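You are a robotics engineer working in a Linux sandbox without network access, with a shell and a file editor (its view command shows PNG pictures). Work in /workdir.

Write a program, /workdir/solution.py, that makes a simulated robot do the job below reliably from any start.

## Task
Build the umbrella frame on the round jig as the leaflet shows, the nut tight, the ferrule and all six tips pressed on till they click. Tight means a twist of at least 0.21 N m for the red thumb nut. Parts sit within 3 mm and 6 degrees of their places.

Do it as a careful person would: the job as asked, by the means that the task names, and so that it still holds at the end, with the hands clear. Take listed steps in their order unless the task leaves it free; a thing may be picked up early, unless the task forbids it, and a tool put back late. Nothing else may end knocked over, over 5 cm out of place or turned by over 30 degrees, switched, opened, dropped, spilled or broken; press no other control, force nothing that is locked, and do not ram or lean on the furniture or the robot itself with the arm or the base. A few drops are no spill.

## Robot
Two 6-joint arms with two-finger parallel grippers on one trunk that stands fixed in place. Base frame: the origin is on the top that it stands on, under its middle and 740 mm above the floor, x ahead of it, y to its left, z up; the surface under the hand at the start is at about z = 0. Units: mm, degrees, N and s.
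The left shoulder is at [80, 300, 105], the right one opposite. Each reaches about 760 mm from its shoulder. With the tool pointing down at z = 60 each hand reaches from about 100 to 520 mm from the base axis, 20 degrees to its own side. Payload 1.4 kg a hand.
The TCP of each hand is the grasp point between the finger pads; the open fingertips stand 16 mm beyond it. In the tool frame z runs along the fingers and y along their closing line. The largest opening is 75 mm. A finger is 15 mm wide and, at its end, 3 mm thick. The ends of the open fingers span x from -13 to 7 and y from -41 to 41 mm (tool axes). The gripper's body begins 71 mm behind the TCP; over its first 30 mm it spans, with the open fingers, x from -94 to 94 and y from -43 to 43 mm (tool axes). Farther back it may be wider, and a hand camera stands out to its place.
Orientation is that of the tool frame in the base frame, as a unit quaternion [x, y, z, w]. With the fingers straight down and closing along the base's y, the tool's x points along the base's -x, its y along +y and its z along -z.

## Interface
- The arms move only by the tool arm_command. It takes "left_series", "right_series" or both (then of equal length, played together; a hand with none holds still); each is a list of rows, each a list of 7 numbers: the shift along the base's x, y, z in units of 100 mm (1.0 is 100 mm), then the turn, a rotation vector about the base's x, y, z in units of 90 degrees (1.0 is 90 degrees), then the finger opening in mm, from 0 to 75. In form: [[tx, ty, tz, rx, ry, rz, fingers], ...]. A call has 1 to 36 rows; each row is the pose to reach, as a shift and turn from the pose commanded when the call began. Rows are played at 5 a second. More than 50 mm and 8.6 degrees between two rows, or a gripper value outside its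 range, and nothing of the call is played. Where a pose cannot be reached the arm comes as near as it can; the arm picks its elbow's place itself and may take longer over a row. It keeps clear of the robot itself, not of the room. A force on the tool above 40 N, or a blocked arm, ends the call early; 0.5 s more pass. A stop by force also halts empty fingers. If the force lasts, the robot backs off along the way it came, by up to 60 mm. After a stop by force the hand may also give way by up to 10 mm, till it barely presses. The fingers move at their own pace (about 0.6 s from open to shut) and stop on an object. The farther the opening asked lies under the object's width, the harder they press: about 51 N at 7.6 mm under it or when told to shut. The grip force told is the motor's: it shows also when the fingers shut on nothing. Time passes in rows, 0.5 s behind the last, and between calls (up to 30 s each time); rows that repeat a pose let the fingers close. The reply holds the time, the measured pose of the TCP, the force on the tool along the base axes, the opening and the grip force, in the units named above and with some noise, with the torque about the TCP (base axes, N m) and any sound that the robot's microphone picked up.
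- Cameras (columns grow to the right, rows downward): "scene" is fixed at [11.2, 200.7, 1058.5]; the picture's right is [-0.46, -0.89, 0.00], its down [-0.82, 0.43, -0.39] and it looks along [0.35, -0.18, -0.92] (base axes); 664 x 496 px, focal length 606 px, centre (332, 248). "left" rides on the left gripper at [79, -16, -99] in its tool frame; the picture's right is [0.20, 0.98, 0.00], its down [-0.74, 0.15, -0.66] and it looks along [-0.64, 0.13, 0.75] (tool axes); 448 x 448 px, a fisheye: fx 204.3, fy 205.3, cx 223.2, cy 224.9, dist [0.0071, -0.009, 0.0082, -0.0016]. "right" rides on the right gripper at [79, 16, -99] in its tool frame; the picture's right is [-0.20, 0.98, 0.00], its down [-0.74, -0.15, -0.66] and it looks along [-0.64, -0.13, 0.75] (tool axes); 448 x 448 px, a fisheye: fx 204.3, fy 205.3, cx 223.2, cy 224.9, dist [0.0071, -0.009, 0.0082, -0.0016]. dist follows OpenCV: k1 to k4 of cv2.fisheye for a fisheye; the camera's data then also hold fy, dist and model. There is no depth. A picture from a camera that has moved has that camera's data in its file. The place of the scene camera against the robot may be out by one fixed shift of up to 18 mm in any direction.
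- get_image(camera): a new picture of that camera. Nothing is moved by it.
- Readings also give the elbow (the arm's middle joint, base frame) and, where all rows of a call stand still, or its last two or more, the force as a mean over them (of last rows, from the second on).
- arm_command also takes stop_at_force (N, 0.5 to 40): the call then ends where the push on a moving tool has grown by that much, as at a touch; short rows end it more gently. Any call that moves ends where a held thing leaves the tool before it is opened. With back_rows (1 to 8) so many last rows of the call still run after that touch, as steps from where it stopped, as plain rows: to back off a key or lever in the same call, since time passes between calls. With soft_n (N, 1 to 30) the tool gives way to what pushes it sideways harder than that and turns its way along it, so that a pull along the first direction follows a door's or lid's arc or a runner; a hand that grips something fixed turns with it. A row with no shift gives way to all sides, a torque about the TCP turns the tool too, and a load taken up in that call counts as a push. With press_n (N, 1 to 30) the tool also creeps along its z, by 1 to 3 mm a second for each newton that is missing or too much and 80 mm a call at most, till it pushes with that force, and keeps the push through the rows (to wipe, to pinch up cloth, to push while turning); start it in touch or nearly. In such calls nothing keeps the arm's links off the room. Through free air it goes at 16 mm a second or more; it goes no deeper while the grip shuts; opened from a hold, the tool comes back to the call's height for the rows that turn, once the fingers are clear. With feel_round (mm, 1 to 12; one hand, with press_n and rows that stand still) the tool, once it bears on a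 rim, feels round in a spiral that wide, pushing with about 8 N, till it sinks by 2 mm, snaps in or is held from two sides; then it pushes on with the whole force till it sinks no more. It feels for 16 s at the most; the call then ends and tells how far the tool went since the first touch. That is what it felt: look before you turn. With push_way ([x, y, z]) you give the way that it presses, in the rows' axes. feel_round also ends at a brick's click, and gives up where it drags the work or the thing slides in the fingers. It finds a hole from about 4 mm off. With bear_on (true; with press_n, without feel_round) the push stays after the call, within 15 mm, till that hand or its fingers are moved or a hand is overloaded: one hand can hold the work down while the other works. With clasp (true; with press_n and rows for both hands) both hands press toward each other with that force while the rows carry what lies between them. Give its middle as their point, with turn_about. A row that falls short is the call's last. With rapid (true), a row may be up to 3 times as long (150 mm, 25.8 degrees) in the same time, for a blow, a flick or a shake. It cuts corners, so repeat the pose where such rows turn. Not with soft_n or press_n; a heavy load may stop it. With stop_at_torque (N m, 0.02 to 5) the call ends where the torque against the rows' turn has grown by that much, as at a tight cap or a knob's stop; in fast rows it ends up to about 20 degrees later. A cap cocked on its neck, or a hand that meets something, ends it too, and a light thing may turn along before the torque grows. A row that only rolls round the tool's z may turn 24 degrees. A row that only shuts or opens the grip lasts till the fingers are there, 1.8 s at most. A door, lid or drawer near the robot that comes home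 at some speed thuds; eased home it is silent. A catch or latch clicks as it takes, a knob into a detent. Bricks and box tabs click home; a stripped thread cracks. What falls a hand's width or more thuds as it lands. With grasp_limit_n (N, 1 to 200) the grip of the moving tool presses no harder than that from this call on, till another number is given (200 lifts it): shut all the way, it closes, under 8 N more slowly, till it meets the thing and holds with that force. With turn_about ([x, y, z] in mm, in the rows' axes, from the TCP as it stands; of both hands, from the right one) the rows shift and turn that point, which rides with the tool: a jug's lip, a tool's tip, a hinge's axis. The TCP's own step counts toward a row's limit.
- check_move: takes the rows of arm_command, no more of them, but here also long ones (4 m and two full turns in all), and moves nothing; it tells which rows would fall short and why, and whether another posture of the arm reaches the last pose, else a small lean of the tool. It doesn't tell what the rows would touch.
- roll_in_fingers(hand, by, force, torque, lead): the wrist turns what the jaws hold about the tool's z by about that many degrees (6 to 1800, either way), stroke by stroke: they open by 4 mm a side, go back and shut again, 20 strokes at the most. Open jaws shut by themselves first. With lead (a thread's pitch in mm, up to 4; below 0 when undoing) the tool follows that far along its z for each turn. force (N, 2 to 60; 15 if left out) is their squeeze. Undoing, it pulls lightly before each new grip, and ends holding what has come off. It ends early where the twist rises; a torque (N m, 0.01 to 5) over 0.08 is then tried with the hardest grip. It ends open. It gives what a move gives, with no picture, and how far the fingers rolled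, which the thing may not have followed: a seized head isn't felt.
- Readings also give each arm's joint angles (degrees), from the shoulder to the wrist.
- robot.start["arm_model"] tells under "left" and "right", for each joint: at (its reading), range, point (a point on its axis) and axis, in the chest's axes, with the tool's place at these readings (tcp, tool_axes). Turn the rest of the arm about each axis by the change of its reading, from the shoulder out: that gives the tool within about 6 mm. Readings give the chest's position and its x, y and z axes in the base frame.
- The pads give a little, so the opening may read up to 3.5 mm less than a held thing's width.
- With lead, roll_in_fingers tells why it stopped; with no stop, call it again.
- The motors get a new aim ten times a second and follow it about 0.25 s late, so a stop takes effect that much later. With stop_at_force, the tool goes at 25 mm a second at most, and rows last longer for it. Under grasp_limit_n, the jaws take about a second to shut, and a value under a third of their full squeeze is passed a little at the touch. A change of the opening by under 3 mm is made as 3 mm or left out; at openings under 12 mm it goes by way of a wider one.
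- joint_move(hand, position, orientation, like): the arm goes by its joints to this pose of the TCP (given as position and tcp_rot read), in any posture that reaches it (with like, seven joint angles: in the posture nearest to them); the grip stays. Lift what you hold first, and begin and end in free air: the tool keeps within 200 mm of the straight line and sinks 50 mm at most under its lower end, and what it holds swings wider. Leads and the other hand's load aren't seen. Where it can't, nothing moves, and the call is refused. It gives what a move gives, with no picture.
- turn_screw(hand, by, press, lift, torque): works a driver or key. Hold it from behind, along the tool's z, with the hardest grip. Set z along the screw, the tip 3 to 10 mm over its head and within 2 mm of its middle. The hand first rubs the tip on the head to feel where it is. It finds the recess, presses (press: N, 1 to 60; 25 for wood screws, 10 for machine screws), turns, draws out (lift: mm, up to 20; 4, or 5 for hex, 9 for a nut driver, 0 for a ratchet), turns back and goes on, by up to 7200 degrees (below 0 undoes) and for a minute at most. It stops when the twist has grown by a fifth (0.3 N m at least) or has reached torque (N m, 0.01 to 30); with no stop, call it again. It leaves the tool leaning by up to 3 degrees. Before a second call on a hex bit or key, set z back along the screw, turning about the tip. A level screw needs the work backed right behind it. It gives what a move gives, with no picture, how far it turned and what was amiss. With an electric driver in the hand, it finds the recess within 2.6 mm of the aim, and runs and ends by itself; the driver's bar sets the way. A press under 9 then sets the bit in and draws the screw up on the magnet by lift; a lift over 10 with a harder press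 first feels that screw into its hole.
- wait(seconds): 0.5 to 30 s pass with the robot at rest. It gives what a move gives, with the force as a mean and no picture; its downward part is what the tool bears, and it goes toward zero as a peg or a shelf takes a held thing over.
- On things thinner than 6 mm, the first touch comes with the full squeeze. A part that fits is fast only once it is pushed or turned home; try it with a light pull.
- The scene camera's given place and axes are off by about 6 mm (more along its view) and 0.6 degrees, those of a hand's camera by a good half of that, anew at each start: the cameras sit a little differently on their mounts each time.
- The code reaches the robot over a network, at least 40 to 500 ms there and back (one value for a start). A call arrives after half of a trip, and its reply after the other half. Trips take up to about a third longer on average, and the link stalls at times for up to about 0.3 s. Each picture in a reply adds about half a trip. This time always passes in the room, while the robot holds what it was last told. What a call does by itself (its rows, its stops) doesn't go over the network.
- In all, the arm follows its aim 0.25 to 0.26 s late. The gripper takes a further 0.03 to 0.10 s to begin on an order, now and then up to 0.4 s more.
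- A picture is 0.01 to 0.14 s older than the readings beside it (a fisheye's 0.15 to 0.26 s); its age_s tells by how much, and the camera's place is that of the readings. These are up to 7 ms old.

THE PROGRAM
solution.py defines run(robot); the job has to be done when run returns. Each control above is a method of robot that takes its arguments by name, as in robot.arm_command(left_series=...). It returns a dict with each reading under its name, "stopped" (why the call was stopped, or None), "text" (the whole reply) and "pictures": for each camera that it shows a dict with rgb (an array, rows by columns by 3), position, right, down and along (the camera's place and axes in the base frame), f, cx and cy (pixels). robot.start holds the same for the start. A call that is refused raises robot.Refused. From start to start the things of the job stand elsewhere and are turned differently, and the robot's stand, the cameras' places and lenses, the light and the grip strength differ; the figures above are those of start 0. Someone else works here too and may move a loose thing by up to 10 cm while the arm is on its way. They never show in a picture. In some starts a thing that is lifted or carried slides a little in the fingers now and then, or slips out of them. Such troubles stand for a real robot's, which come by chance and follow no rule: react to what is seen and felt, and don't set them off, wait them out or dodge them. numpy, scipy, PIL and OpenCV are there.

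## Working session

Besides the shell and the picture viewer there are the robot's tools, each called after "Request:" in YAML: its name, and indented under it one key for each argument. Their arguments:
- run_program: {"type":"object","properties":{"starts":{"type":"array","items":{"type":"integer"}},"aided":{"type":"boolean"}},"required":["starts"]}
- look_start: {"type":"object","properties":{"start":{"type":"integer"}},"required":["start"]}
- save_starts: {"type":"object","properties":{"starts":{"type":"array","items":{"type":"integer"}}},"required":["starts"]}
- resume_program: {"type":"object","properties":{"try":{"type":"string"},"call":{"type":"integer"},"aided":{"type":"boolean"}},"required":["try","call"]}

Start 0 reads:
clock: 0.0
left_position: [399.1, 297.6, 111.7]
left_tcp_rot: [0.0, 1.0, 0.001, -0.005]
left_ft_force: [-0.6, -0.3, -0.7]
left_moment: [-0.02, 0.03, 0.03]
left_grip_width: 75.0
left_grasp_force: 0.0
left_joint angles: [0.4, 25.5, 0.0, 76.4, 78.7, 90.1, 0.4]
left_elbow: [193.8, 299.0, 343.1]
right_position: [397.6, -296.7, 117.6]
right_tcp_rot: [0.0, 1.0, 0.002, -0.018]
right_ft_force: [-0.1, -0.5, 0.3]
right_moment: [-0.03, -0.02, 0.02]
right_grip_width: 75.0
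right_grasp_force: 0.1
right_joint angles: [0.4, 26.7, 0.0, 73.6, 81.8, 89.8, 0.4]
right_elbow: [199.1, -299.0, 341.3]
chest position: [-0.1, 0.2, 105.1]
chest axes: [[1.0, 0.0, 0.0], [0.0, 1.0, 0.0], [0.0, 0.0, 1.0]]
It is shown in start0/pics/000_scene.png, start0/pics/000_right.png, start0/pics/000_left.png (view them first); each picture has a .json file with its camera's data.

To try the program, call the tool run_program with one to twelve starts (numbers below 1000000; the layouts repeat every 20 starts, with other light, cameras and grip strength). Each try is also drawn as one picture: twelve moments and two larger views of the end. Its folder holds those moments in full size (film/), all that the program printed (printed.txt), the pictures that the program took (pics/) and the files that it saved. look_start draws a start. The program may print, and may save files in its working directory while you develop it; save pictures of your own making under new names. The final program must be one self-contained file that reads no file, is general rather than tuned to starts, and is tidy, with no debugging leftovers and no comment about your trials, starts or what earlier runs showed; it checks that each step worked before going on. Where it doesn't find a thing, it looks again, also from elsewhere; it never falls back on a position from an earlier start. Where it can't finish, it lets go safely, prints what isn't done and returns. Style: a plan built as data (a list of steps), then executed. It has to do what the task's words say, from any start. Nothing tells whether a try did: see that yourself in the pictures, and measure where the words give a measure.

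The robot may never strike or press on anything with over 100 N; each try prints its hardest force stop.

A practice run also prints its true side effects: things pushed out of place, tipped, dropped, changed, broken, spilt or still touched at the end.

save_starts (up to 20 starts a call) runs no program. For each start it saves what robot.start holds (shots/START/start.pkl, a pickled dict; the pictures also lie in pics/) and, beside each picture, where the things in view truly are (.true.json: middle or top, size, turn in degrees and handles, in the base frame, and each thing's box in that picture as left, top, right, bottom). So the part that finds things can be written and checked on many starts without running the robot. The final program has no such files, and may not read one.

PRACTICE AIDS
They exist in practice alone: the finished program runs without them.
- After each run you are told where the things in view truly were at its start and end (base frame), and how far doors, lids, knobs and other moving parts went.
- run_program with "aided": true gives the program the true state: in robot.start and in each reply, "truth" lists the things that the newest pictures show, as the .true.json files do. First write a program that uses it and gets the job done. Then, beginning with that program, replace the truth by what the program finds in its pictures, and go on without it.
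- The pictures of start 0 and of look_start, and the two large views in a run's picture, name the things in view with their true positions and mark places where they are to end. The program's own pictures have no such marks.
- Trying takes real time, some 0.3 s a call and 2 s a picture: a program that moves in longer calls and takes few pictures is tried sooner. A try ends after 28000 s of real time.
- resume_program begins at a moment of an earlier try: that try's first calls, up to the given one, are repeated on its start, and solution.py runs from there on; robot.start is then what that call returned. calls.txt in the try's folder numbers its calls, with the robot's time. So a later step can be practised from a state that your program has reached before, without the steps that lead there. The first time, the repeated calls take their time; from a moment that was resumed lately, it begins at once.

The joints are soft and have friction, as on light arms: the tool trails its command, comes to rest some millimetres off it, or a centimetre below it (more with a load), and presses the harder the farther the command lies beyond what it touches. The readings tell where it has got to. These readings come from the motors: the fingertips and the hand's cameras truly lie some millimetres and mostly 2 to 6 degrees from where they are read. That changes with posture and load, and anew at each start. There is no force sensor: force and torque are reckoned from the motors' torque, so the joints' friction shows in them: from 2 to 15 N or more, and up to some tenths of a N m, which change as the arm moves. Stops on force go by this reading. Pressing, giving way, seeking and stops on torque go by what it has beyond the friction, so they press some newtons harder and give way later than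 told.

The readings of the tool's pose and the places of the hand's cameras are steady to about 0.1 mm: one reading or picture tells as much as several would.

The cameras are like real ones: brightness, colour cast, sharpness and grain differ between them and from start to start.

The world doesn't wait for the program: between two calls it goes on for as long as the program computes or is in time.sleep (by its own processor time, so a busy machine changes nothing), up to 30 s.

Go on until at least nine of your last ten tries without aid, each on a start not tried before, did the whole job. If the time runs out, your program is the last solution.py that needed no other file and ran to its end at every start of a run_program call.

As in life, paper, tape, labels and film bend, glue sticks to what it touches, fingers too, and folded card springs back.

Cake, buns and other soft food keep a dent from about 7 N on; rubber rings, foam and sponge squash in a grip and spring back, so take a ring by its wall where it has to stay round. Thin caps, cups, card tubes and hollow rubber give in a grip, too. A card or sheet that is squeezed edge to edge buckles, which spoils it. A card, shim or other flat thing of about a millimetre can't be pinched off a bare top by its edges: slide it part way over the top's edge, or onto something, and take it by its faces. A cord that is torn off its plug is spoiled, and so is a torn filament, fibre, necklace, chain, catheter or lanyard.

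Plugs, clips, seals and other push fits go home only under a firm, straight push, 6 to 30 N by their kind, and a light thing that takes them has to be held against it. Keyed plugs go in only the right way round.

```bash
cd /workdir; ls -laR . | head -50; cat start0/pics/*.json; nproc; free -g; python3 -c "import cv2, scipy, numpy; print(cv2.__version__, scipy.__version__, numpy.__version__)"
```

```text
.:
total 16
drwxr-xr-x  4 agent agent 4096 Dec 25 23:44 .
drwxr-xr-x 22 root  root  4096 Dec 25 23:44 ..
drwxr-xr-x  2 agent agent 4096 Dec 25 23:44 pics
drwxr-xr-x  3 agent agent 4096 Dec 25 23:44 start0

./pics:
total 8
drwxr-xr-x 2 agent agent 4096 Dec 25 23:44 .
drwxr-xr-x 4 agent agent 4096 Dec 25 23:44 ..

./start0:
total 12
drwxr-xr-x 3 agent agent 4096 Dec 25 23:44 .
drwxr-xr-x 4 agent agent 4096 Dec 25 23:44 ..
drwxr-xr-x 2 agent agent 4096 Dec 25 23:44 pics

./start0/pics:
total 1008
drwxr-xr-x 2 agent agent   4096 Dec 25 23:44 .
drwxr-xr-x 3 agent agent   4096 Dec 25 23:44 ..
-rw-r--r-- 1 agent agent    270 Jan  1  1970 000_left.json
-rw-r--r-- 1 agent agent 233025 Jan  1  1970 000_left.png
-rw-r--r-- 1 agent agent    274 Jan  1  1970 000_right.json
-rw-r--r-- 1 agent agent 266413 Jan  1  1970 000_right.png
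-rw-r--r-- 1 agent agent    195 Jan  1  1970 000_scene.json
-rw-r--r-- 1 agent agent 504094 Jan  1  1970 000_scene.png
{"position": [321.4, 280.4, 212.0], "right": [-0.2025, 0.9793, 0.0044], "down": [0.7468, 0.1516, 0.6475], "along": [0.6334, 0.1344, -0.762], "f": 204.3, "cx": 223.2, "cy": 224.9, "fy": 205.3, "dist": [0.0071, -0.009, 0.0082, -0.0016], "model": "fisheye", "age_s": 0.215}{"position": [322.0, -280.6, 219.8], "right": [0.2026, 0.9792, -0.0042], "down": [0.7631, -0.1552, 0.6273], "along": [0.6137, -0.1303, -0.7788], "f": 204.3, "cx": 223.2, "cy": 224.9, "fy": 205.3, "dist": [0.0071, -0.009, 0.0082, -0.0016], "model": "fisheye", "age_s": 0.191}{"position": [11.2, 200.7, 1058.5], "right": [-0.4623, -0.8867, 0.0], "down": [-0.8167, 0.4258, -0.3895], "along": [0.3454, -0.1801, -0.921], "f": 605.7, "cx": 332.0, "cy": 248.0, "age_s": 0.092}2
               total        used        free      shared  buff/cache   available
Mem:               3           0           3           0           0           3
Swap:              0           0           0
4.12.0 1.16.1 2.3.5
```

View /workdir/start0/pics/000_scene.png

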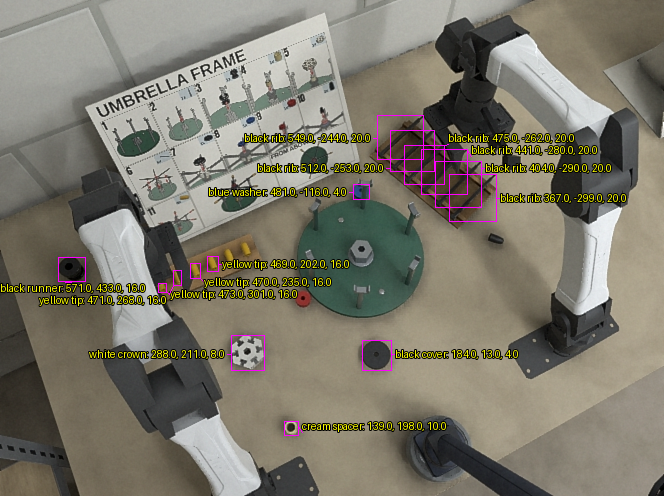

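View /workdir/start0/pics/000_right.png

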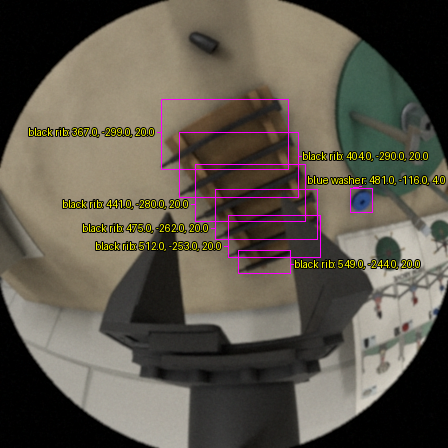

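View /workdir/start0/pics/000_left.png

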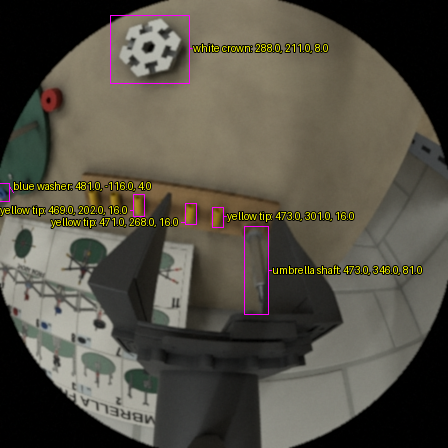

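Request:
save_starts:
  starts: [0,1,2,3,4,5,6,7,8,9,10,11,12,13,14,15,16,17,18,19]

```text
shots/0: start.pkl, pics/000_scene.true.json, pics/000_right.true.json, pics/000_left.true.json
shots/1: start.pkl, pics/000_scene.true.json, pics/000_right.true.json, pics/000_left.true.json
shots/2: start.pkl, pics/000_scene.true.json, pics/000_right.true.json, pics/000_left.true.json
shots/3: start.pkl, pics/000_scene.true.json, pics/000_right.true.json, pics/000_left.true.json
shots/4: start.pkl, pics/000_scene.true.json, pics/000_right.true.json, pics/000_left.true.json
shots/5: start.pkl, pics/000_scene.true.json, pics/000_right.true.json, pics/000_left.true.json
shots/6: start.pkl, pics/000_scene.true.json, pics/000_right.true.json, pics/000_left.true.json
shots/7: start.pkl, pics/000_scene.true.json, pics/000_right.true.json, pics/000_left.true.json
shots/8: start.pkl, pics/000_scene.true.json, pics/000_right.true.json, pics/000_left.true.json
shots/9: start.pkl, pics/000_scene.true.json, pics/000_right.true.json, pics/000_left.true.json
shots/10: start.pkl, pics/000_scene.true.json, pics/000_right.true.json, pics/000_left.true.json
shots/11: start.pkl, pics/000_scene.true.json, pics/000_right.true.json, pics/000_left.true.json
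shots/12: start.pkl, pics/000_scene.true.json, pics/000_right.true.json, pics/000_left.true.json
shots/13: start.pkl, pics/000_scene.true.json, pics/000_right.true.json, pics/000_left.true.json
shots/14: start.pkl, pics/000_scene.true.json, pics/000_right.true.json, pics/000_left.true.json
shots/15: start.pkl, pics/000_scene.true.json, pics/000_right.true.json, pics/000_left.true.json
shots/16: start.pkl, pics/000_scene.true.json, pics/000_right.true.json, pics/000_left.true.json
shots/17: start.pkl, pics/000_scene.true.json, pics/000_right.true.json, pics/000_left.true.json
shots/18: start.pkl, pics/000_scene.true.json, pics/000_right.true.json, pics/000_left.true.json
shots/19: start.pkl, pics/000_scene.true.json, pics/000_right.true.json, pics/000_left.true.json
```

Request:
look_start:
  start: 1

```text
clock: 0.0
left_position: [397.1, 296.6, 110.0]
left_tcp_rot: [-0.001, 1.0, -0.002, -0.012]
left_ft_force: [-0.4, -0.7, -0.4]
left_moment: [-0.01, -0.01, 0.01]
left_grip_width: 75.0
left_grasp_force: 0.1
left_joint angles: [0.4, 25.8, 0.0, 76.5, 79.1, 89.8, 0.5]
left_elbow: [194.9, 299.0, 343.0]
right_position: [397.8, -296.7, 117.8]
right_tcp_rot: [0.0, 1.0, 0.002, -0.017]
right_ft_force: [-0.2, 0.9, -0.4]
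right_moment: [0.02, 0.01, 0.0]
right_grip_width: 75.0
right_grasp_force: 0.0
right_joint angles: [0.4, 26.7, 0.0, 73.5, 81.8, 89.8, 0.4]
right_elbow: [199.0, -299.0, 340.9]
chest position: [0.0, 0.0, 104.9]
chest axes: [[1.0, 0.0, 0.0], [0.0, 1.0, 0.0], [0.0, 0.0, 1.0]]
pictures: runs/002_start1/pics/000_scene.png, runs/002_start1/pics/000_right.png, runs/002_start1/pics/000_left.png
```

```bash
cd /workdir; ls -R shots/0 runs; cat shots/0/pics/000_scene.true.json; python3 -c "
import pickle
d=pickle.load(open('shots/0/start.pkl','rb'))
for k,v in d.items():
    if k!='pictures': print(k, ':', v)
for k,v in d['pictures'].items():
    print(k,{a:b for a,b in v.items() if a!='rgb'})
"
```

```text
runs:
002_start1

runs/002_start1:
pics

runs/002_start1/pics:
000_left.json
000_left.png
000_right.json
000_right.png
000_scene.json
000_scene.png

shots/0:
pics
start.pkl

shots/0/pics:
000_left.json
000_left.png
000_left.true.json
000_right.json
000_right.png
000_right.true.json
000_scene.json
000_scene.png
000_scene.true.json
{"time_s": 0.0, "things": [{"name": "umbrella shaft", "centre": [473.0, 346.0, 81.0], "size": [22.0, 22.0, 141.0], "yaw": -92.0, "tilt": 0, "foot_top_z": [10.0, 151.0]}, {"name": "black runner", "centre": [571.0, 433.0, 16.0], "size": [38.0, 38.0, 32.0], "yaw": -175.0, "tilt": 0, "foot_top_z": [0.0, 32.0], "box": [58, 257, 85, 281]}, {"name": "cream spacer", "centre": [139.0, 198.0, 10.0], "size": [21.0, 21.0, 20.0], "yaw": 159.0, "tilt": 0, "foot_top_z": [0.0, 20.0], "box": [284, 421, 298, 435]}, {"name": "white crown", "centre": [288.0, 211.0, 8.0], "size": [52.0, 60.0, 16.0], "yaw": -165.0, "tilt": 0, "foot_top_z": [0.0, 16.0], "box": [231, 335, 264, 370]}, {"name": "black rib", "centre": [367.0, -299.0, 20.0], "size": [8.0, 12.0, 133.0], "yaw": 109.0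, "tilt": 90, "foot_top_z": [16.0, 24.0], "box": [449, 174, 496, 221]}, {"name": "black rib", "centre": [404.0, -290.0, 20.0], "size": [8.0, 12.0, 133.0], "yaw": 109.0, "tilt": 90, "foot_top_z": [16.0, 24.0], "box": [435, 161, 481, 207]}, {"name": "black rib", "centre": [441.0, -280.0, 20.0], "size": [8.0, 12.0, 133.0], "yaw": 109.0, "tilt": 90, "foot_top_z": [16.0, 24.0], "box": [421, 149, 467, 194]}, {"name": "black rib", "centre": [475.0, -262.0, 20.0], "size": [8.0, 12.0, 133.0], "yaw": 109.0, "tilt": 90, "foot_top_z": [16.0, 24.0], "box": [404, 145, 444, 184]}, {"name": "black rib", "centre": [512.0, -253.0, 20.0], "size": [8.0, 12.0, 133.0], "yaw": 109.0, "tilt": 90, "foot_top_z": [16.0, 24.0], "box": [390, 130, 434, 171]}, {"name": "black rib", "centre": [549.0, -244.0, 20.0], "size": [8.0, 12.0, 133.0], "yaw": 109.0, "tilt": 90, "foot_top_z": [16.0, 24.0], "box": [377, 115, 423, 159]}, {"name": "black cover", "centre": [184.0, 13.0, 4.0], "size": [50.0, 50.0, 8.0], "yaw": -19.0, "tilt": 0, "foot_top_z": [0.0, 8.0], "box": [362, 340, 391, 370]}, {"name": "blue washer", "centre": [481.0, -116.0, 4.0], "size": [32.0, 32.0, 8.0], "yaw": -67.0, "tilt": 0, "foot_top_z": [0.0, 8.0], "box": [353, 184, 369, 199]}, {"name": "yellow tip", "centre": [473.0, 301.0, 16.0], "size": [12.0, 12.0, 26.0], "yaw": -92.0, "tilt": 90, "foot_top_z": [8.0, 23.0], "box": [158, 283, 166, 292]}, {"name": "yellow tip", "centre": [471.0, 268.0, 16.0], "size": [12.0, 12.0, 26.0], "yaw": -92.0, "tilt": 90, "foot_top_z": [8.0, 23.0], "box": [173, 270, 181, 285]}, {"name": "yellow tip", "centre": [470.0, 235.0, 16.0], "size": [12.0, 12.0, 26.0], "yaw": -92.0, "tilt": 90, "foot_top_z": [8.0, 23.0], "box": [190, 263, 200, 278]}, {"name": "yellow tip", "centre": [469.0, 202.0, 16.0], "size": [12.0,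 12.0, 26.0], "yaw": -92.0, "tilt": 90, "foot_top_z": [8.0, 23.0], "box": [207, 256, 218, 271]}]}stopped : None
text : clock: 0.0
left_position: [399.1, 297.6, 111.7]
left_tcp_rot: [0.0, 1.0, 0.001, -0.005]
left_ft_force: [-0.6, -0.3, -0.7]
left_moment: [-0.02, 0.03, 0.03]
left_grip_width: 75.0
left_grasp_force: 0.0
left_joint angles: [0.4, 25.5, 0.0, 76.4, 78.7, 90.1, 0.4]
left_elbow: [193.8, 299.0, 343.1]
right_position: [397.6, -296.7, 117.6]
right_tcp_rot: [0.0, 1.0, 0.002, -0.018]
right_ft_force: [-0.1, -0.5, 0.3]
right_moment: [-0.03, -0.02, 0.02]
right_grip_width: 75.0
right_grasp_force: 0.1
right_joint angles: [0.4, 26.7, 0.0, 73.6, 81.8, 89.8, 0.4]
right_elbow: [199.1, -299.0, 341.3]
chest position: [-0.1, 0.2, 105.1]
chest axes: [[1.0, 0.0, 0.0], [0.0, 1.0, 0.0], [0.0, 0.0, 1.0]]
clock : 0.0
left_position : [399.1, 297.6, 111.7]
left_tcp_rot : [0.0, 1.0, 0.001, -0.005]
left_ft_force : [-0.6, -0.3, -0.7]
left_moment : [-0.02, 0.03, 0.03]
left_grip_width : 75.0
left_grasp_force : 0.0
left_joint angles : [0.4, 25.5, 0.0, 76.4, 78.7, 90.1, 0.4]
left_elbow : [193.8, 299.0, 343.1]
right_position : [397.6, -296.7, 117.6]
right_tcp_rot : [0.0, 1.0, 0.002, -0.018]
right_ft_force : [-0.1, -0.5, 0.3]
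right_moment : [-0.03, -0.02, 0.02]
right_grip_width : 75.0
right_grasp_force : 0.1
right_joint angles : [0.4, 26.7, 0.0, 73.6, 81.8, 89.8, 0.4]
right_elbow : [199.1, -299.0, 341.3]
chest position : [-0.1, 0.2, 105.1]
chest axes : [[1.0, 0.0, 0.0], [0.0, 1.0, 0.0], [0.0, 0.0, 1.0]]
arm_model : {'left': {'at': [0.4, 25.52, 0.0, 76.36, 78.71, 90.12, 0.38], 'range': [[-148.0, 173.0], [-88.0, 118.0], [0.0, 0.0], [2.0, 175.0], [-88.0, 88.0], [2.0, 178.0], [-118.0, 118.0]], 'point': [[60.0, 300.0, -40.9], [80.0, 299.8, 0.0], [80.0, 299.8, 0.0], [193.7, 299.0, 238.3], [445.8, 297.2, 246.6], [484.6, 297.0, 172.2], [444.7, 297.4, 137.3]], 'axis': [[0.0, 0.0, -1.0], [0.0071, 1.0, 0.0], [0.0, 0.0, 0.0], [0.0071, 1.0, 0.0], [0.0071, 1.0, 0.0], [0.9999, -0.0071, -0.0104], [0.0103, -0.0022, 0.9999]], 'slides': [False, False, False, False, False, False, False], 'tcp': [399.3, 297.7, 6.7], 'tool_axes': [[-0.9999, 0.0004, 0.0103], [0.0005, 1.0, 0.0022], [-0.0103, 0.0022, -0.9999]]}, 'right': {'at': [0.37, 26.68, 0.0, 73.62, 81.78, 89.75, 0.38], 'range': [[-148.0, 173.0], [-88.0, 118.0], [0.0, 0.0], [2.0, 175.0], [-88.0, 88.0], [2.0, 178.0], [-118.0, 118.0]], 'point': [[60.0, -300.0, -40.9], [80.0, -299.8, 0.0], [80.0, -299.8, 0.0], [198.5, -299.1, 235.9], [450.3, -297.5, 251.2], [487.1, -297.3, 175.8], [446.3, -297.4, 142.0]], 'axis': [[0.0, 0.0, 1.0], [-0.0064, 1.0, 0.0], [0.0, 0.0, 0.0], [-0.0064, 1.0, 0.0], [-0.0064, 1.0, 0.0], [-0.9993, -0.0064, 0.0361], [-0.0361, 0.0041, -0.9993]], 'slides': [False, False, False, False, False, False, False], 'tcp': [397.6, -296.8, 12.6], 'tool_axes': [[-0.9994, 0.0003, 0.0361], [0.0004, 1.0, 0.0041], [-0.0361, 0.0041, -0.9993]]}}
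scene {'position': array([  11.2,  200.7, 1058.5]), 'right': array([-0.4623, -0.8867,  0.    ]), 'down': array([-0.8167,  0.4258, -0.3895]), 'along': array([ 0.3454, -0.1801, -0.921 ]), 'f': 605.7, 'cx': 332.0, 'cy': 248.0, 'age_s': 0.092}
right {'position': array([ 322. , -280.6,  219.8]), 'right': array([ 0.2026,  0.9792, -0.0042]), 'down': array([ 0.7631, -0.1552,  0.6273]), 'along': array([ 0.6137, -0.1303, -0.7788]), 'f': 204.3, 'cx': 223.2, 'cy': 224.9, 'fy': 205.3, 'dist': array([ 0.0071, -0.009 ,  0.0082, -0.0016]), 'model': 'fisheye', 'age_s': 0.191}
left {'position': array([321.4, 280.4, 212. ]), 'right': array([-0.2025,  0.9793,  0.0044]), 'down': array([0.7468, 0.1516, 0.6475]), 'along': array([ 0.6334,  0.1344, -0.762 ]), 'f': 204.3, 'cx': 223.2, 'cy': 224.9, 'fy': 205.3, 'dist': array([ 0.0071, -0.009 ,  0.0082, -0.0016]), 'model': 'fisheye', 'age_s': 0.215}
```

View /workdir/runs/002_start1/pics/000_scene.png

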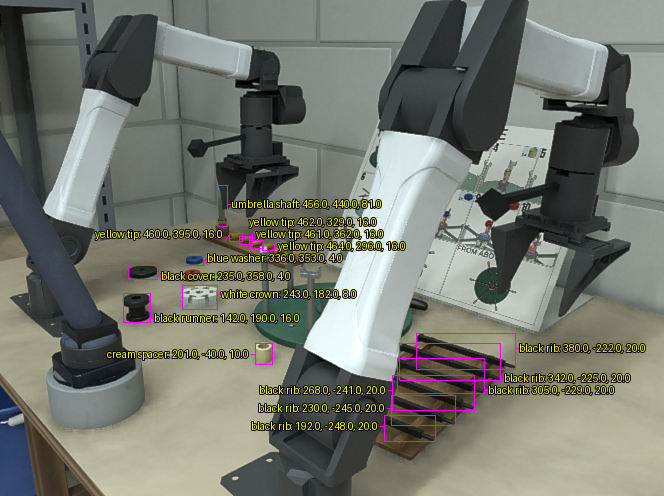

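```bash
cd /workdir; mkdir -p v; cat > montage.py <<'E'
import sys, numpy as np, cv2
def montage(ims, cols):
    h=max(i.shape[0] for i in ims); w=max(i.shape[1] for i in ims)
    rows=(len(ims)+cols-1)//cols
    M=np.zeros((rows*h,cols*w,3),np.uint8)
    for k,i in enumerate(ims):
        M[k//cols*h:k//cols*h+i.shape[0],k%cols*w:k%cols*w+i.shape[1]]=i
    return M
E
python3 -c "
import pickle,cv2,numpy as np
from montage import montage
ims=[]
for s in range(20):
    d=pickle.load(open(f'shots/{s}/start.pkl','rb'))
    p=d['pictures']['scene']
    print(s,p['position'],p['along'],p['f'],p['rgb'].shape, d['left_position'],d['right_position'],d['chest position'])
    im=p['rgb'][:,:,::-1].copy(); cv2.putText(im,str(s),(10,30),0,1,(0,255,255),2)
    ims.append(im)
for k in range(4):
    if ims[k*6:k*6+6]: cv2.imwrite(f'v/m{k}.png',montage(ims[k*6:k*6+6],3))
"
```

```text
0 [  11.2  200.7 1058.5] [ 0.3454 -0.1801 -0.921 ] 605.7 (496, 664, 3) [399.1, 297.6, 111.7] [397.6, -296.7, 117.6] [-0.1, 0.2, 105.1]
1 [-252.1 -642.5  403.2] [ 0.6474  0.6996 -0.3024] 634.8 (496, 664, 3) [397.1, 296.6, 110.0] [397.8, -296.7, 117.8] [0.0, 0.0, 104.9]
2 [-116.6 -667.  1175.1] [ 0.3399  0.4388 -0.8318] 681.4 (496, 664, 3) [398.4, 296.3, 110.2] [398.2, -296.9, 118.1] [-0.1, -0.2, 105.0]
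3 [ -87.8 -309.7 1449.3] [ 0.2239  0.1101 -0.9684] 681.4 (496, 664, 3) [397.6, 296.8, 107.1] [396.7, -297.2, 119.1] [0.0, 0.0, 105.1]
4 [  88.6   75.5 1067.8] [ 0.2357 -0.0996 -0.9667] 491.6 (496, 664, 3) [397.3, 296.4, 109.9] [397.7, -296.3, 118.2] [0.1, -0.0, 105.1]
5 [  -9.2   21.8 1020.5] [ 0.3689 -0.0754 -0.9264] 681.4 (496, 664, 3) [397.1, 296.7, 129.9] [397.3, -296.9, 117.8] [-0.0, 0.1, 105.1]
6 [  46.5 -116.6 1074.3] [ 0.1696  0.1062 -0.9798] 543.1 (496, 664, 3) [396.9, 296.2, 114.4] [397.7, -296.7, 117.9] [0.1, -0.1, 105.0]
7 [  -3.1  -26.8 1062.5] [ 0.2904  0.004  -0.9569] 681.4 (496, 664, 3) [393.7, 296.5, 123.4] [399.2, -297.2, 127.4] [0.1, 0.0, 104.9]
8 [-308.4  572.1  410.9] [ 0.7142 -0.6465 -0.2681] 507.6 (496, 664, 3) [396.8, 296.6, 123.7] [399.2, -296.3, 126.6] [0.1, 0.0, 104.9]
9 [  62.6 -978.7  435.6] [ 0.1351  0.9115 -0.3885] 641.1 (496, 664, 3) [396.8, 296.5, 117.4] [398.4, -296.3, 125.1] [-0.2, -0.1, 105.0]
10 [ -69.1   11.6 1026.2] [ 0.3125  0.0128 -0.9498] 584.4 (496, 664, 3) [398.0, 296.8, 109.9] [397.1, -296.5, 118.3] [0.1, -0.0, 104.9]
11 [ 35.6 636.9 743.7] [ 0.2725 -0.6984 -0.6618] 603.2 (496, 664, 3) [396.2, 296.5, 106.1] [398.2, -296.5, 117.3] [-0.1, 0.1, 104.9]
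12 [ -13.4 -131.9 1041.8] [ 0.2646  0.1164 -0.9573] 561.1 (496, 664, 3) [397.4, 296.9, 110.4] [396.6, -296.5, 119.0] [0.0, 0.0, 104.9]
13 [  90.9  -99.4 1007.4] [ 0.2677  0.0868 -0.9596] 477.3 (496, 664, 3) [398.3, 296.7, 107.9] [397.3, -296.3, 117.5] [-0.1, -0.1, 104.8]
14 [  30.8  111.6 1142.2] [ 0.2145 -0.1919 -0.9577] 639.7 (496, 664, 3) [393.2, 296.9, 114.5] [394.9, -296.8, 122.3] [0.1, 0.1, 105.1]
15 [-425.4 -646.6  432.2] [ 0.7816  0.5483 -0.2974] 681.4 (496, 664, 3) [396.6, 296.5, 110.4] [397.4, -296.9, 118.6] [-0.1, -0.2, 105.0]
16 [  15.9  -38.7 1108.9] [ 0.2679 -0.0966 -0.9586] 600.3 (496, 664, 3) [396.3, 296.8, 117.9] [398.7, -296.7, 125.2] [-0.1, -0.0, 104.9]
17 [ -26.   125.4 1012.5] [ 0.2866 -0.2322 -0.9295] 565.7 (496, 664, 3) [396.8, 296.9, 106.6] [399.4, -296.6, 116.0] [-0.0, 0.1, 105.2]
18 [-292.7 -723.8  954.4] [ 0.4981  0.5987 -0.6273] 681.4 (496, 664, 3) [396.9, 296.4, 109.6] [397.5, -297.0, 117.9] [-0.1, 0.1, 105.0]
19 [  83.1  -26.3 1089.6] [ 0.2196 -0.0392 -0.9748] 665.8 (496, 664, 3) [397.5, 296.1, 110.3] [396.9, -296.8, 118.2] [-0.1, -0.0, 105.0]
```

View /workdir/v/m0.png

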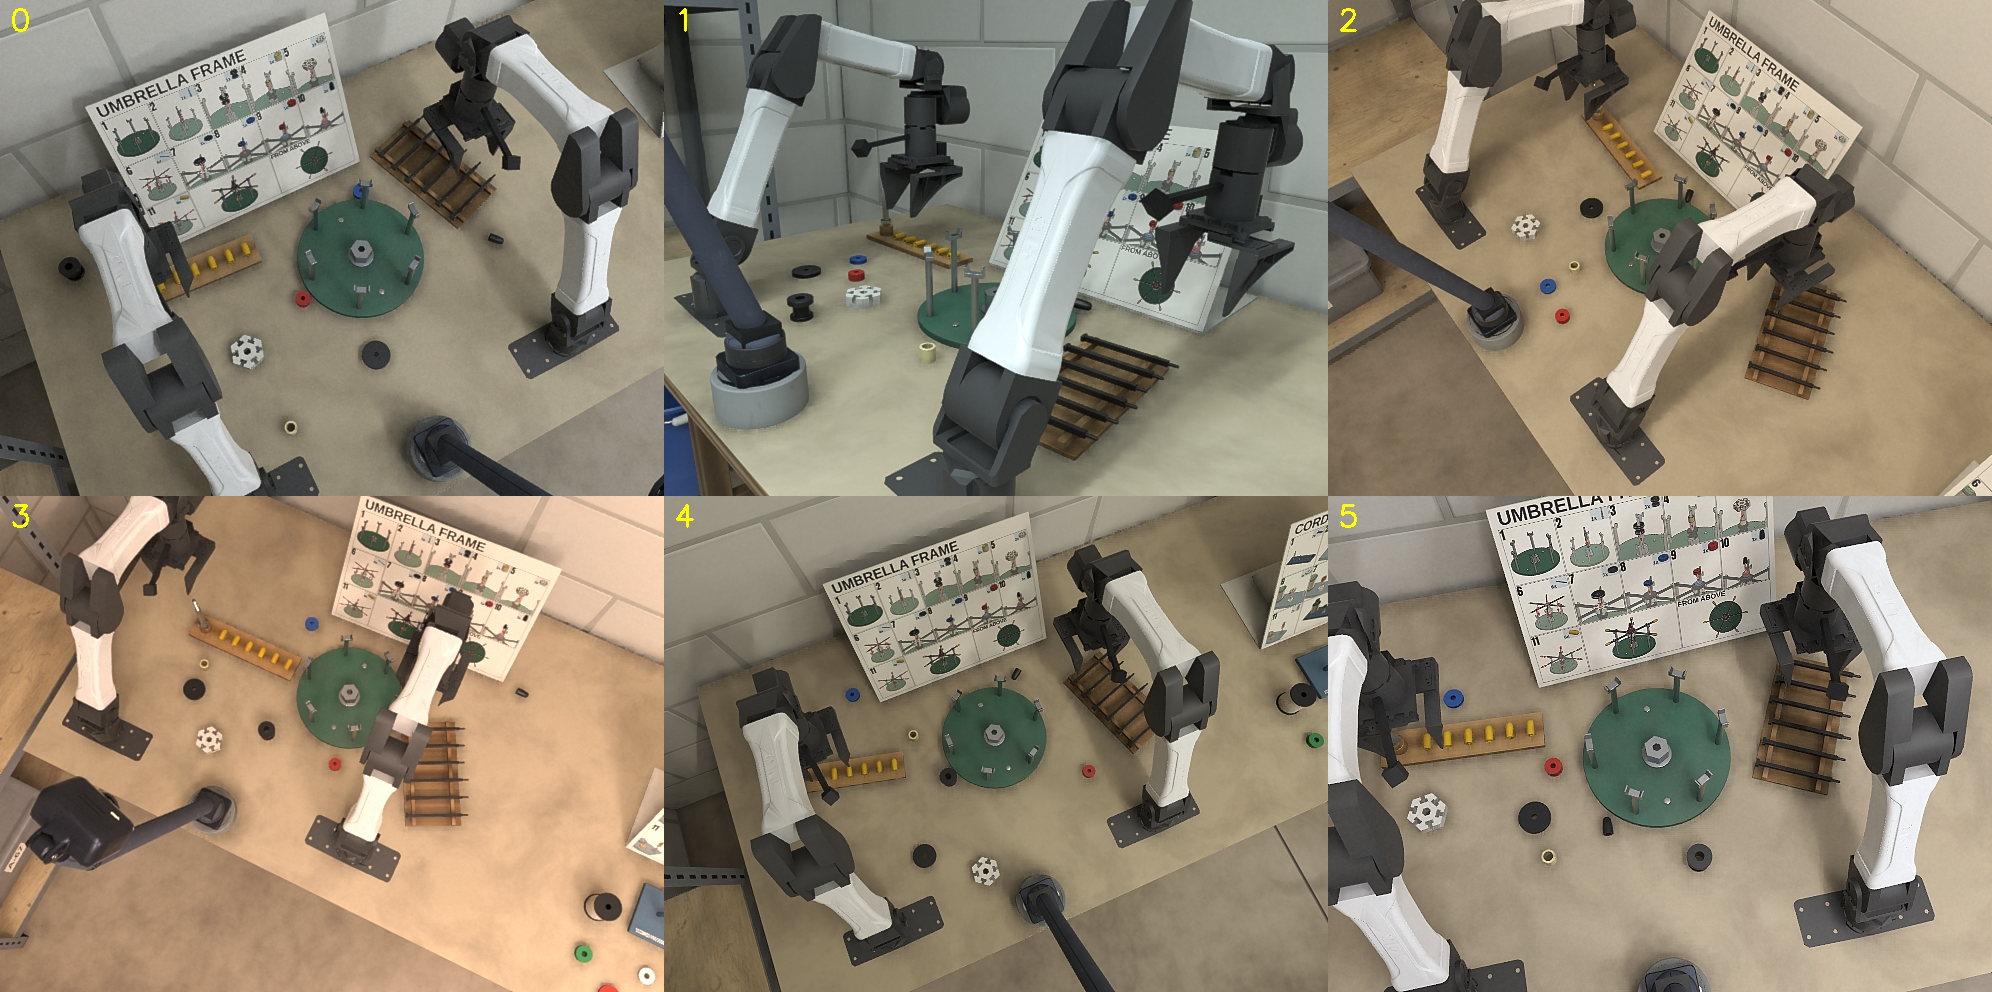

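View /workdir/v/m1.png

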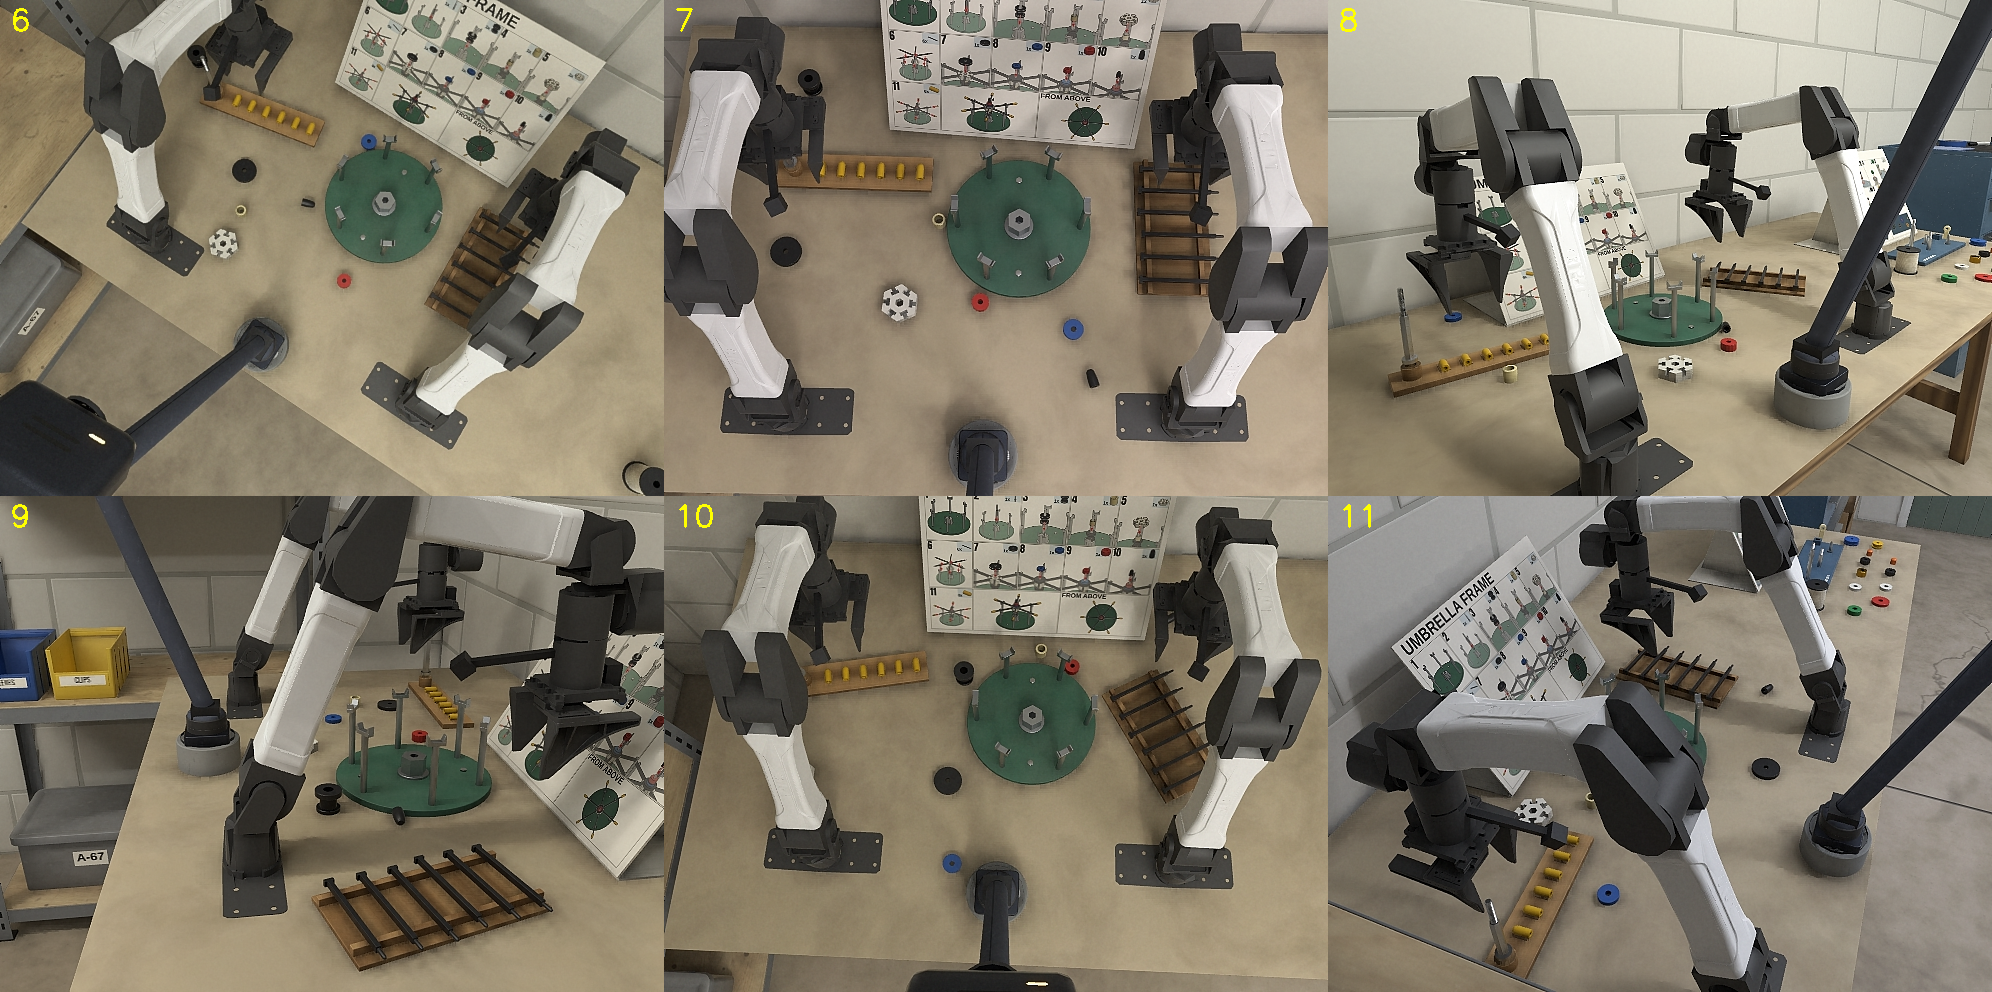

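View /workdir/v/m2.png

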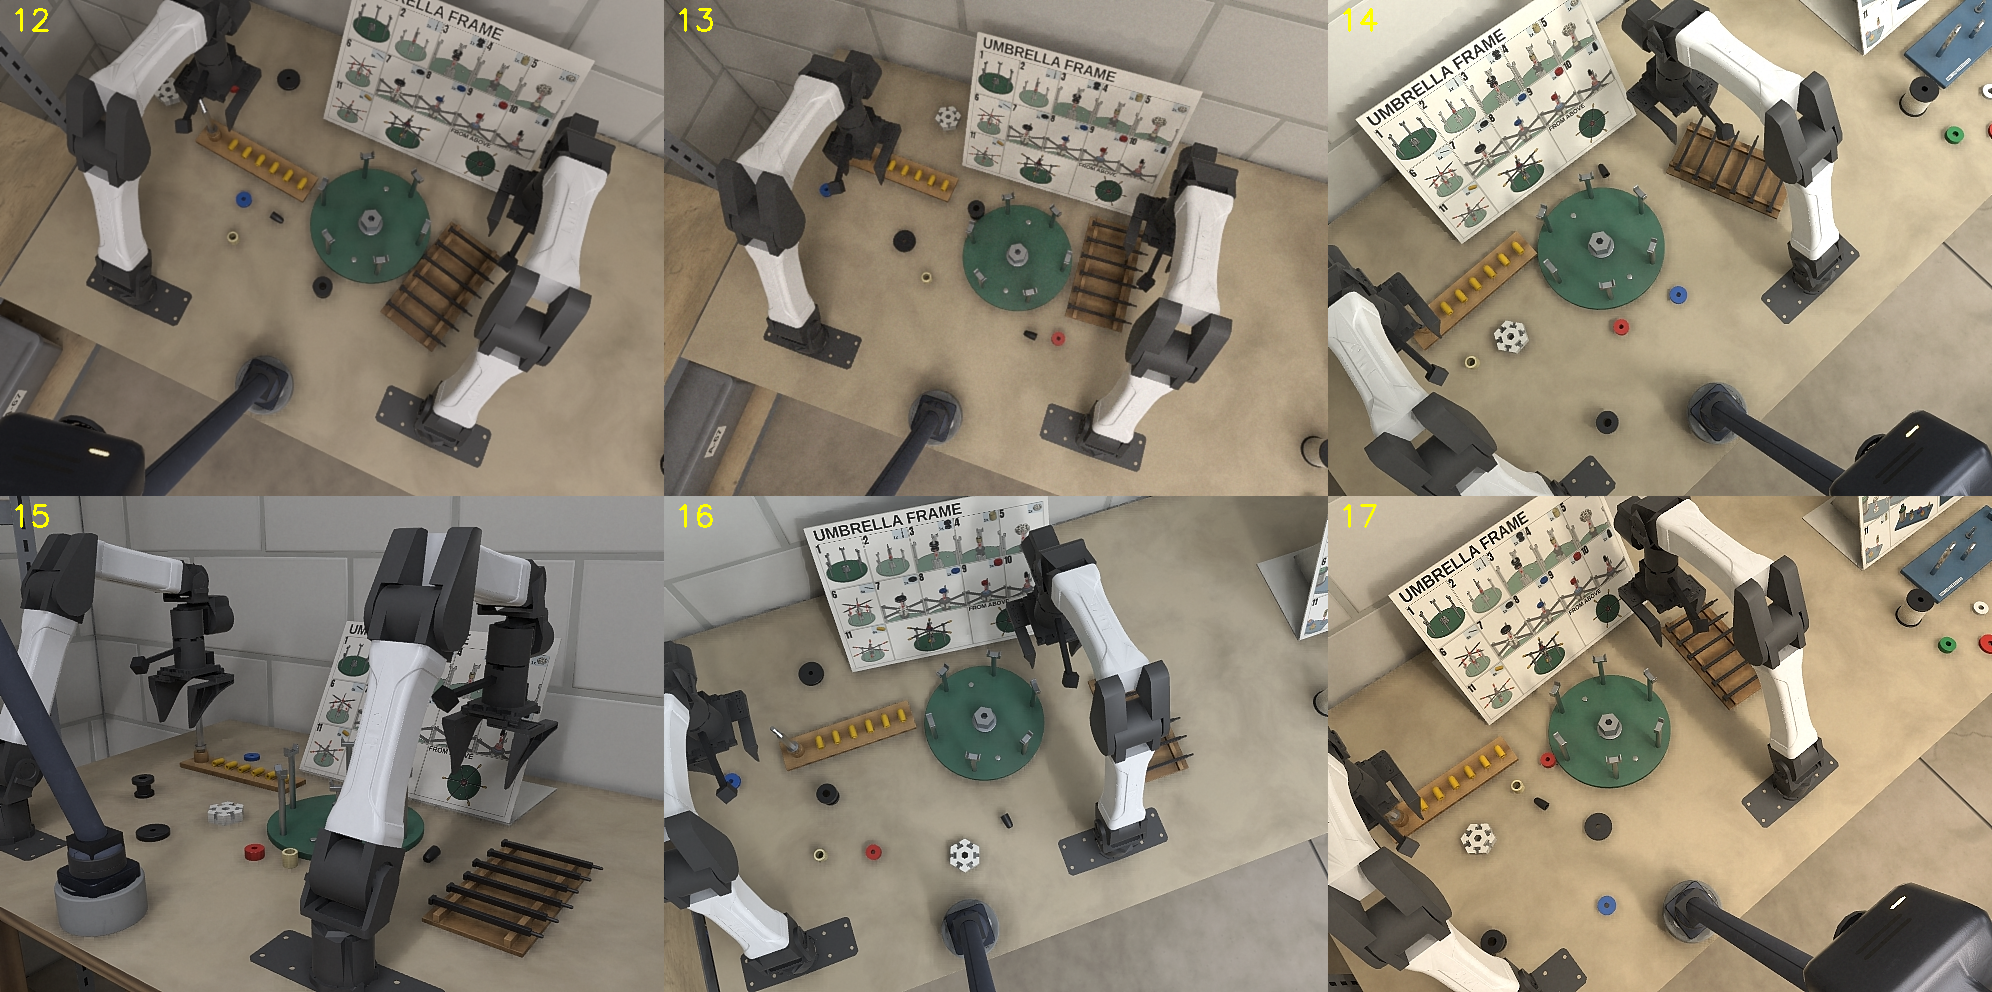

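```bash
cd /workdir; python3 -c "
import json
for s in range(20):
    seen={}
    for c in ['scene','left','right']:
        for t in json.load(open(f'shots/{s}/pics/000_{c}.true.json'))['things']:
            seen[(t['name'],tuple(t['centre']))]=t
    by={}
    for (n,c),t in seen.items(): by.setdefault(n,[]).append(t)
    out=[]
    for n,l in sorted(by.items()):
        l.sort(key=lambda t:(t['centre'][0] if 'rib' in n else t['centre'][1]))
        f=lambda t:'%d,%d/%d'%(t['centre'][0],t['centre'][1],t['yaw'])
        out.append(n.split()[-1]+':'+f(l[0])+(('..'+f(l[-1])+'x%d'%len(l)) if len(l)>1 else ''))
    print(s,' '.join(out))
names={}
for s in range(20):
    for c in ['scene','left','right']:
        for t in json.load(open(f'shots/{s}/pics/000_{c}.true.json'))['things']:
            names.setdefault((t['name'],tuple(t['size'])),t)
for n in names: print(names[n])
"
```

```text
0 cover:184,13/-19 rib:367,-299/109..549,-244/109x6 runner:571,433/-175 washer:481,-116/-67 spacer:139,198/159 shaft:473,346/-92 crown:288,211/-165 tip:469,202/-92..473,301/-92x4
1 cover:235,358/97 rib:192,-248/100..380,-222/100x6 runner:142,190/-33 washer:336,353/125 spacer:201,-40/4 shaft:456,440/-88 crown:243,182/24 tip:464,296/-88..460,395/-88x4
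2 cover:301,119/131 rib:350,-415/121..516,-322/121x6 runner:457,-151/21 washer:123,14/-59 spacer:187,13/40 shaft:463,322/-96 crown:164,159/-56 tip:450,179/-96..460,277/-96x4
3 cover:226,171/100 rib:198,-432/117..370,-352/117x6 runner:207,-23/-21 washer:483,3/-173 spacer:285,175/79 shaft:366,216/-90 crown:136,83/47 tip:367,72/-90..367,171/-90x4
4 cover:175,188/5 rib:242,-379/109..424,-324/109x6 runner:309,79/150 washer:580,213/-142 spacer:431,117/18 shaft:434,383/-104 crown:95,81/-157 tip:400,243/-104..424,339/-104x4
5 cover:298,155/-118 rib:282,-259/64..451,-347/64x6 runner:181,-78/-119 washer:526,259/-25 spacer:230,142/14 shaft:455,350/-93 crown:337,315/-171 tip:448,207/-93..454,305/-93x4
6 cover:270,227/-159 rib:254,-286/91..444,-288/91x6 runner:424,449/-42 washer:460,46/-160 spacer:195,182/-30 shaft:378,367/-80 crown:121,174/-106 tip:405,226/-80..387,323/-80x4
7 cover:312,328/-117 rib:269,-308/89..459,-316/89x6 runner:614,314/-87 washer:192,-137/-168 spacer:366,81/-85 shaft:454,326/-91 crown:228,137/-34 tip:453,182/-91..455,281/-91x4
8 cover:448,82/76 rib:292,-410/121..458,-317/121x6 washer:632,252/115 spacer:345,274/-59 shaft:436,387/-98 crown:194,73/48 tip:413,211/-98..431,342/-98x5
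9 cover:349,229/-129 rib:159,-440/106..343,-394/106x6 runner:168,-178/56 washer:226,167/-110 spacer:281,242/117 shaft:450,328/-90 crown:151,38/75 tip:451,184/-90..451,283/-90x4
10 cover:192,95/16 rib:218,-340/119..387,-254/119x6 runner:396,78/26 washer:47,78/26 spacer:453,-65/118 shaft:372,376/-79 crown:191,363/-92 tip:400,235/-79..381,332/-79x4
11 cover:139,-137/157 rib:283,-338/85..472,-361/85x6 runner:463,-9/-24 washer:286,203/-28 spacer:386,51/24 shaft:361,350/-85 crown:462,110/-2 tip:374,206/-85..366,305/-85x4
12 cover:590,237/71 rib:212,-204/75..394,-258/75x6 runner:204,-19/-97 washer:305,200/-131 spacer:224,180/168 shaft:405,315/-97 crown:458,454/104 tip:389,172/-97..401,270/-97x4
13 cover:317,195/76 rib:291,-249/92..481,-249/92x6 runner:429,66/-73 washer:375,407/83 spacer:253,117/-75 shaft:478,363/-95 crown:630,206/85 tip:469,219/-94..476,318/-94x4
14 cover:468,403/21 rib:225,-385/113..402,-315/113x6 runner:112,146/-175 washer:197,-94/81 spacer:348,256/91 shaft:454,277/-89 crown:338,178/-172 tip:458,133/-89..456,232/-89x4
15 cover:181,124/106 rib:210,-385/88..399,-397/88x6 runner:284,265/-115 washer:535,242/-71 spacer:219,-106/-125 shaft:450,295/-90 crown:288,77/-113 tip:451,151/-90..451,250/-90x4
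16 cover:572,146/48 rib:162,-438/89..352,-447/89x6 runner:316,175/-92 washer:406,344/45 spacer:213,218/-129 shaft:421,209/-90 crown:125,-31/11 tip:423,65/-90..423,164/-90x4
17 cover:221,33/4 rib:263,-377/88..452,-391/88x6 runner:171,285/-97 washer:101,105/147 spacer:373,104/143 shaft:453,301/-91 crown:336,212/-157 tip:452,157/-91..454,256/-91x4
18 rib:317,-273/99..506,-247/99x6 runner:480,159/-96 washer:252,316/-159 spacer:289,409/6 shaft:451,462/-90 crown:542,392/89 tip:453,285/-90..452,417/-90x5
19 cover:210,-28/-3 rib:232,-333/78..417,-377/78x6 runner:292,207/19 washer:306,370/-37 spacer:210,124/-68 shaft:465,302/-100 crown:231,335/16 tip:442,160/-100..459,257/-100x4
{'name': 'umbrella shaft', 'centre': [473.0, 346.0, 81.0], 'size': [22.0, 22.0, 141.0], 'yaw': -92.0, 'tilt': 0, 'foot_top_z': [10.0, 151.0]}
{'name': 'black runner', 'centre': [571.0, 433.0, 16.0], 'size': [38.0, 38.0, 32.0], 'yaw': -175.0, 'tilt': 0, 'foot_top_z': [0.0, 32.0], 'box': [58, 257, 85, 281]}
{'name': 'cream spacer', 'centre': [139.0, 198.0, 10.0], 'size': [21.0, 21.0, 20.0], 'yaw': 159.0, 'tilt': 0, 'foot_top_z': [0.0, 20.0], 'box': [284, 421, 298, 435]}
{'name': 'white crown', 'centre': [288.0, 211.0, 8.0], 'size': [52.0, 60.0, 16.0], 'yaw': -165.0, 'tilt': 0, 'foot_top_z': [0.0, 16.0], 'box': [231, 335, 264, 370]}
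{'name': 'black rib', 'centre': [367.0, -299.0, 20.0], 'size': [8.0, 12.0, 133.0], 'yaw': 109.0, 'tilt': 90, 'foot_top_z': [16.0, 24.0], 'box': [449, 174, 496, 221]}
{'name': 'black cover', 'centre': [184.0, 13.0, 4.0], 'size': [50.0, 50.0, 8.0], 'yaw': -19.0, 'tilt': 0, 'foot_top_z': [0.0, 8.0], 'box': [362, 340, 391, 370]}
{'name': 'blue washer', 'centre': [481.0, -116.0, 4.0], 'size': [32.0, 32.0, 8.0], 'yaw': -67.0, 'tilt': 0, 'foot_top_z': [0.0, 8.0], 'box': [353, 184, 369, 199]}
{'name': 'yellow tip', 'centre': [473.0, 301.0, 16.0], 'size': [12.0, 12.0, 26.0], 'yaw': -92.0, 'tilt': 90, 'foot_top_z': [8.0, 23.0], 'box': [158, 283, 166, 292]}
```

```bash
cd /workdir; python3 -c "
import pickle,cv2,numpy as np
d=pickle.load(open('shots/5/start.pkl','rb'))
im=d['pictures']['scene']['rgb'][:,:,::-1]
cv2.imwrite('v/a.png',cv2.resize(im[0:200,150:460],None,fx=4,fy=4,interpolation=cv2.INTER_CUBIC))
"; cat shots/8/pics/000_left.true.json | head -c 1500
```

```text
{"time_s": 0.0, "things": [{"name": "umbrella shaft", "centre": [436.0, 387.0, 81.0], "size": [22.0, 22.0, 141.0], "yaw": -98.0, "tilt": 0, "foot_top_z": [10.0, 151.0], "box": [280, 201, 316, 262]}, {"name": "cream spacer", "centre": [345.0, 274.0, 10.0], "size": [21.0, 21.0, 20.0], "yaw": -59.0, "tilt": 0, "foot_top_z": [0.0, 20.0], "box": [197, 91, 220, 114]}, {"name": "white crown", "centre": [194.0, 73.0, 8.0], "size": [52.0, 60.0, 16.0], "yaw": 48.0, "tilt": 0, "foot_top_z": [0.0, 16.0]}, {"name": "black rib", "centre": [292.0, -410.0, 20.0], "size": [8.0, 12.0, 133.0], "yaw": 121.0, "tilt": 90, "foot_top_z": [16.0, 24.0]}, {"name": "black rib", "centre": [326.0, -393.0, 20.0], "size": [8.0, 12.0, 133.0], "yaw": 121.0, "tilt": 90, "foot_top_z": [16.0, 24.0]}, {"name": "black rib", "centre": [360.0, -376.0,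 20.0], "size": [8.0, 12.0, 133.0], "yaw": 121.0, "tilt": 90, "foot_top_z": [16.0, 24.0]}, {"name": "black rib", "centre": [390.0, -351.0, 20.0], "size": [8.0, 12.0, 133.0], "yaw": 121.0, "tilt": 90, "foot_top_z": [16.0, 24.0]}, {"name": "black rib", "centre": [424.0, -334.0, 20.0], "size": [8.0, 12.0, 133.0], "yaw": 121.0, "tilt": 90, "foot_top_z": [16.0, 24.0]}, {"name": "black rib", "centre": [458.0, -317.0, 20.0], "size": [8.0, 12.0, 133.0], "yaw": 121.0, "tilt": 90, "foot_top_z": [16.0, 24.0]}, {"name": "black cover", "centre": [448.0, 82.0, 4.0], "size": [50.0, 50.0, 8.0], "yaw": 76.0, "tilt": 0, "foot_top_z": [0.0, 8.0], "box": [44, 148, 80, 190]}, {"name": "blue
```

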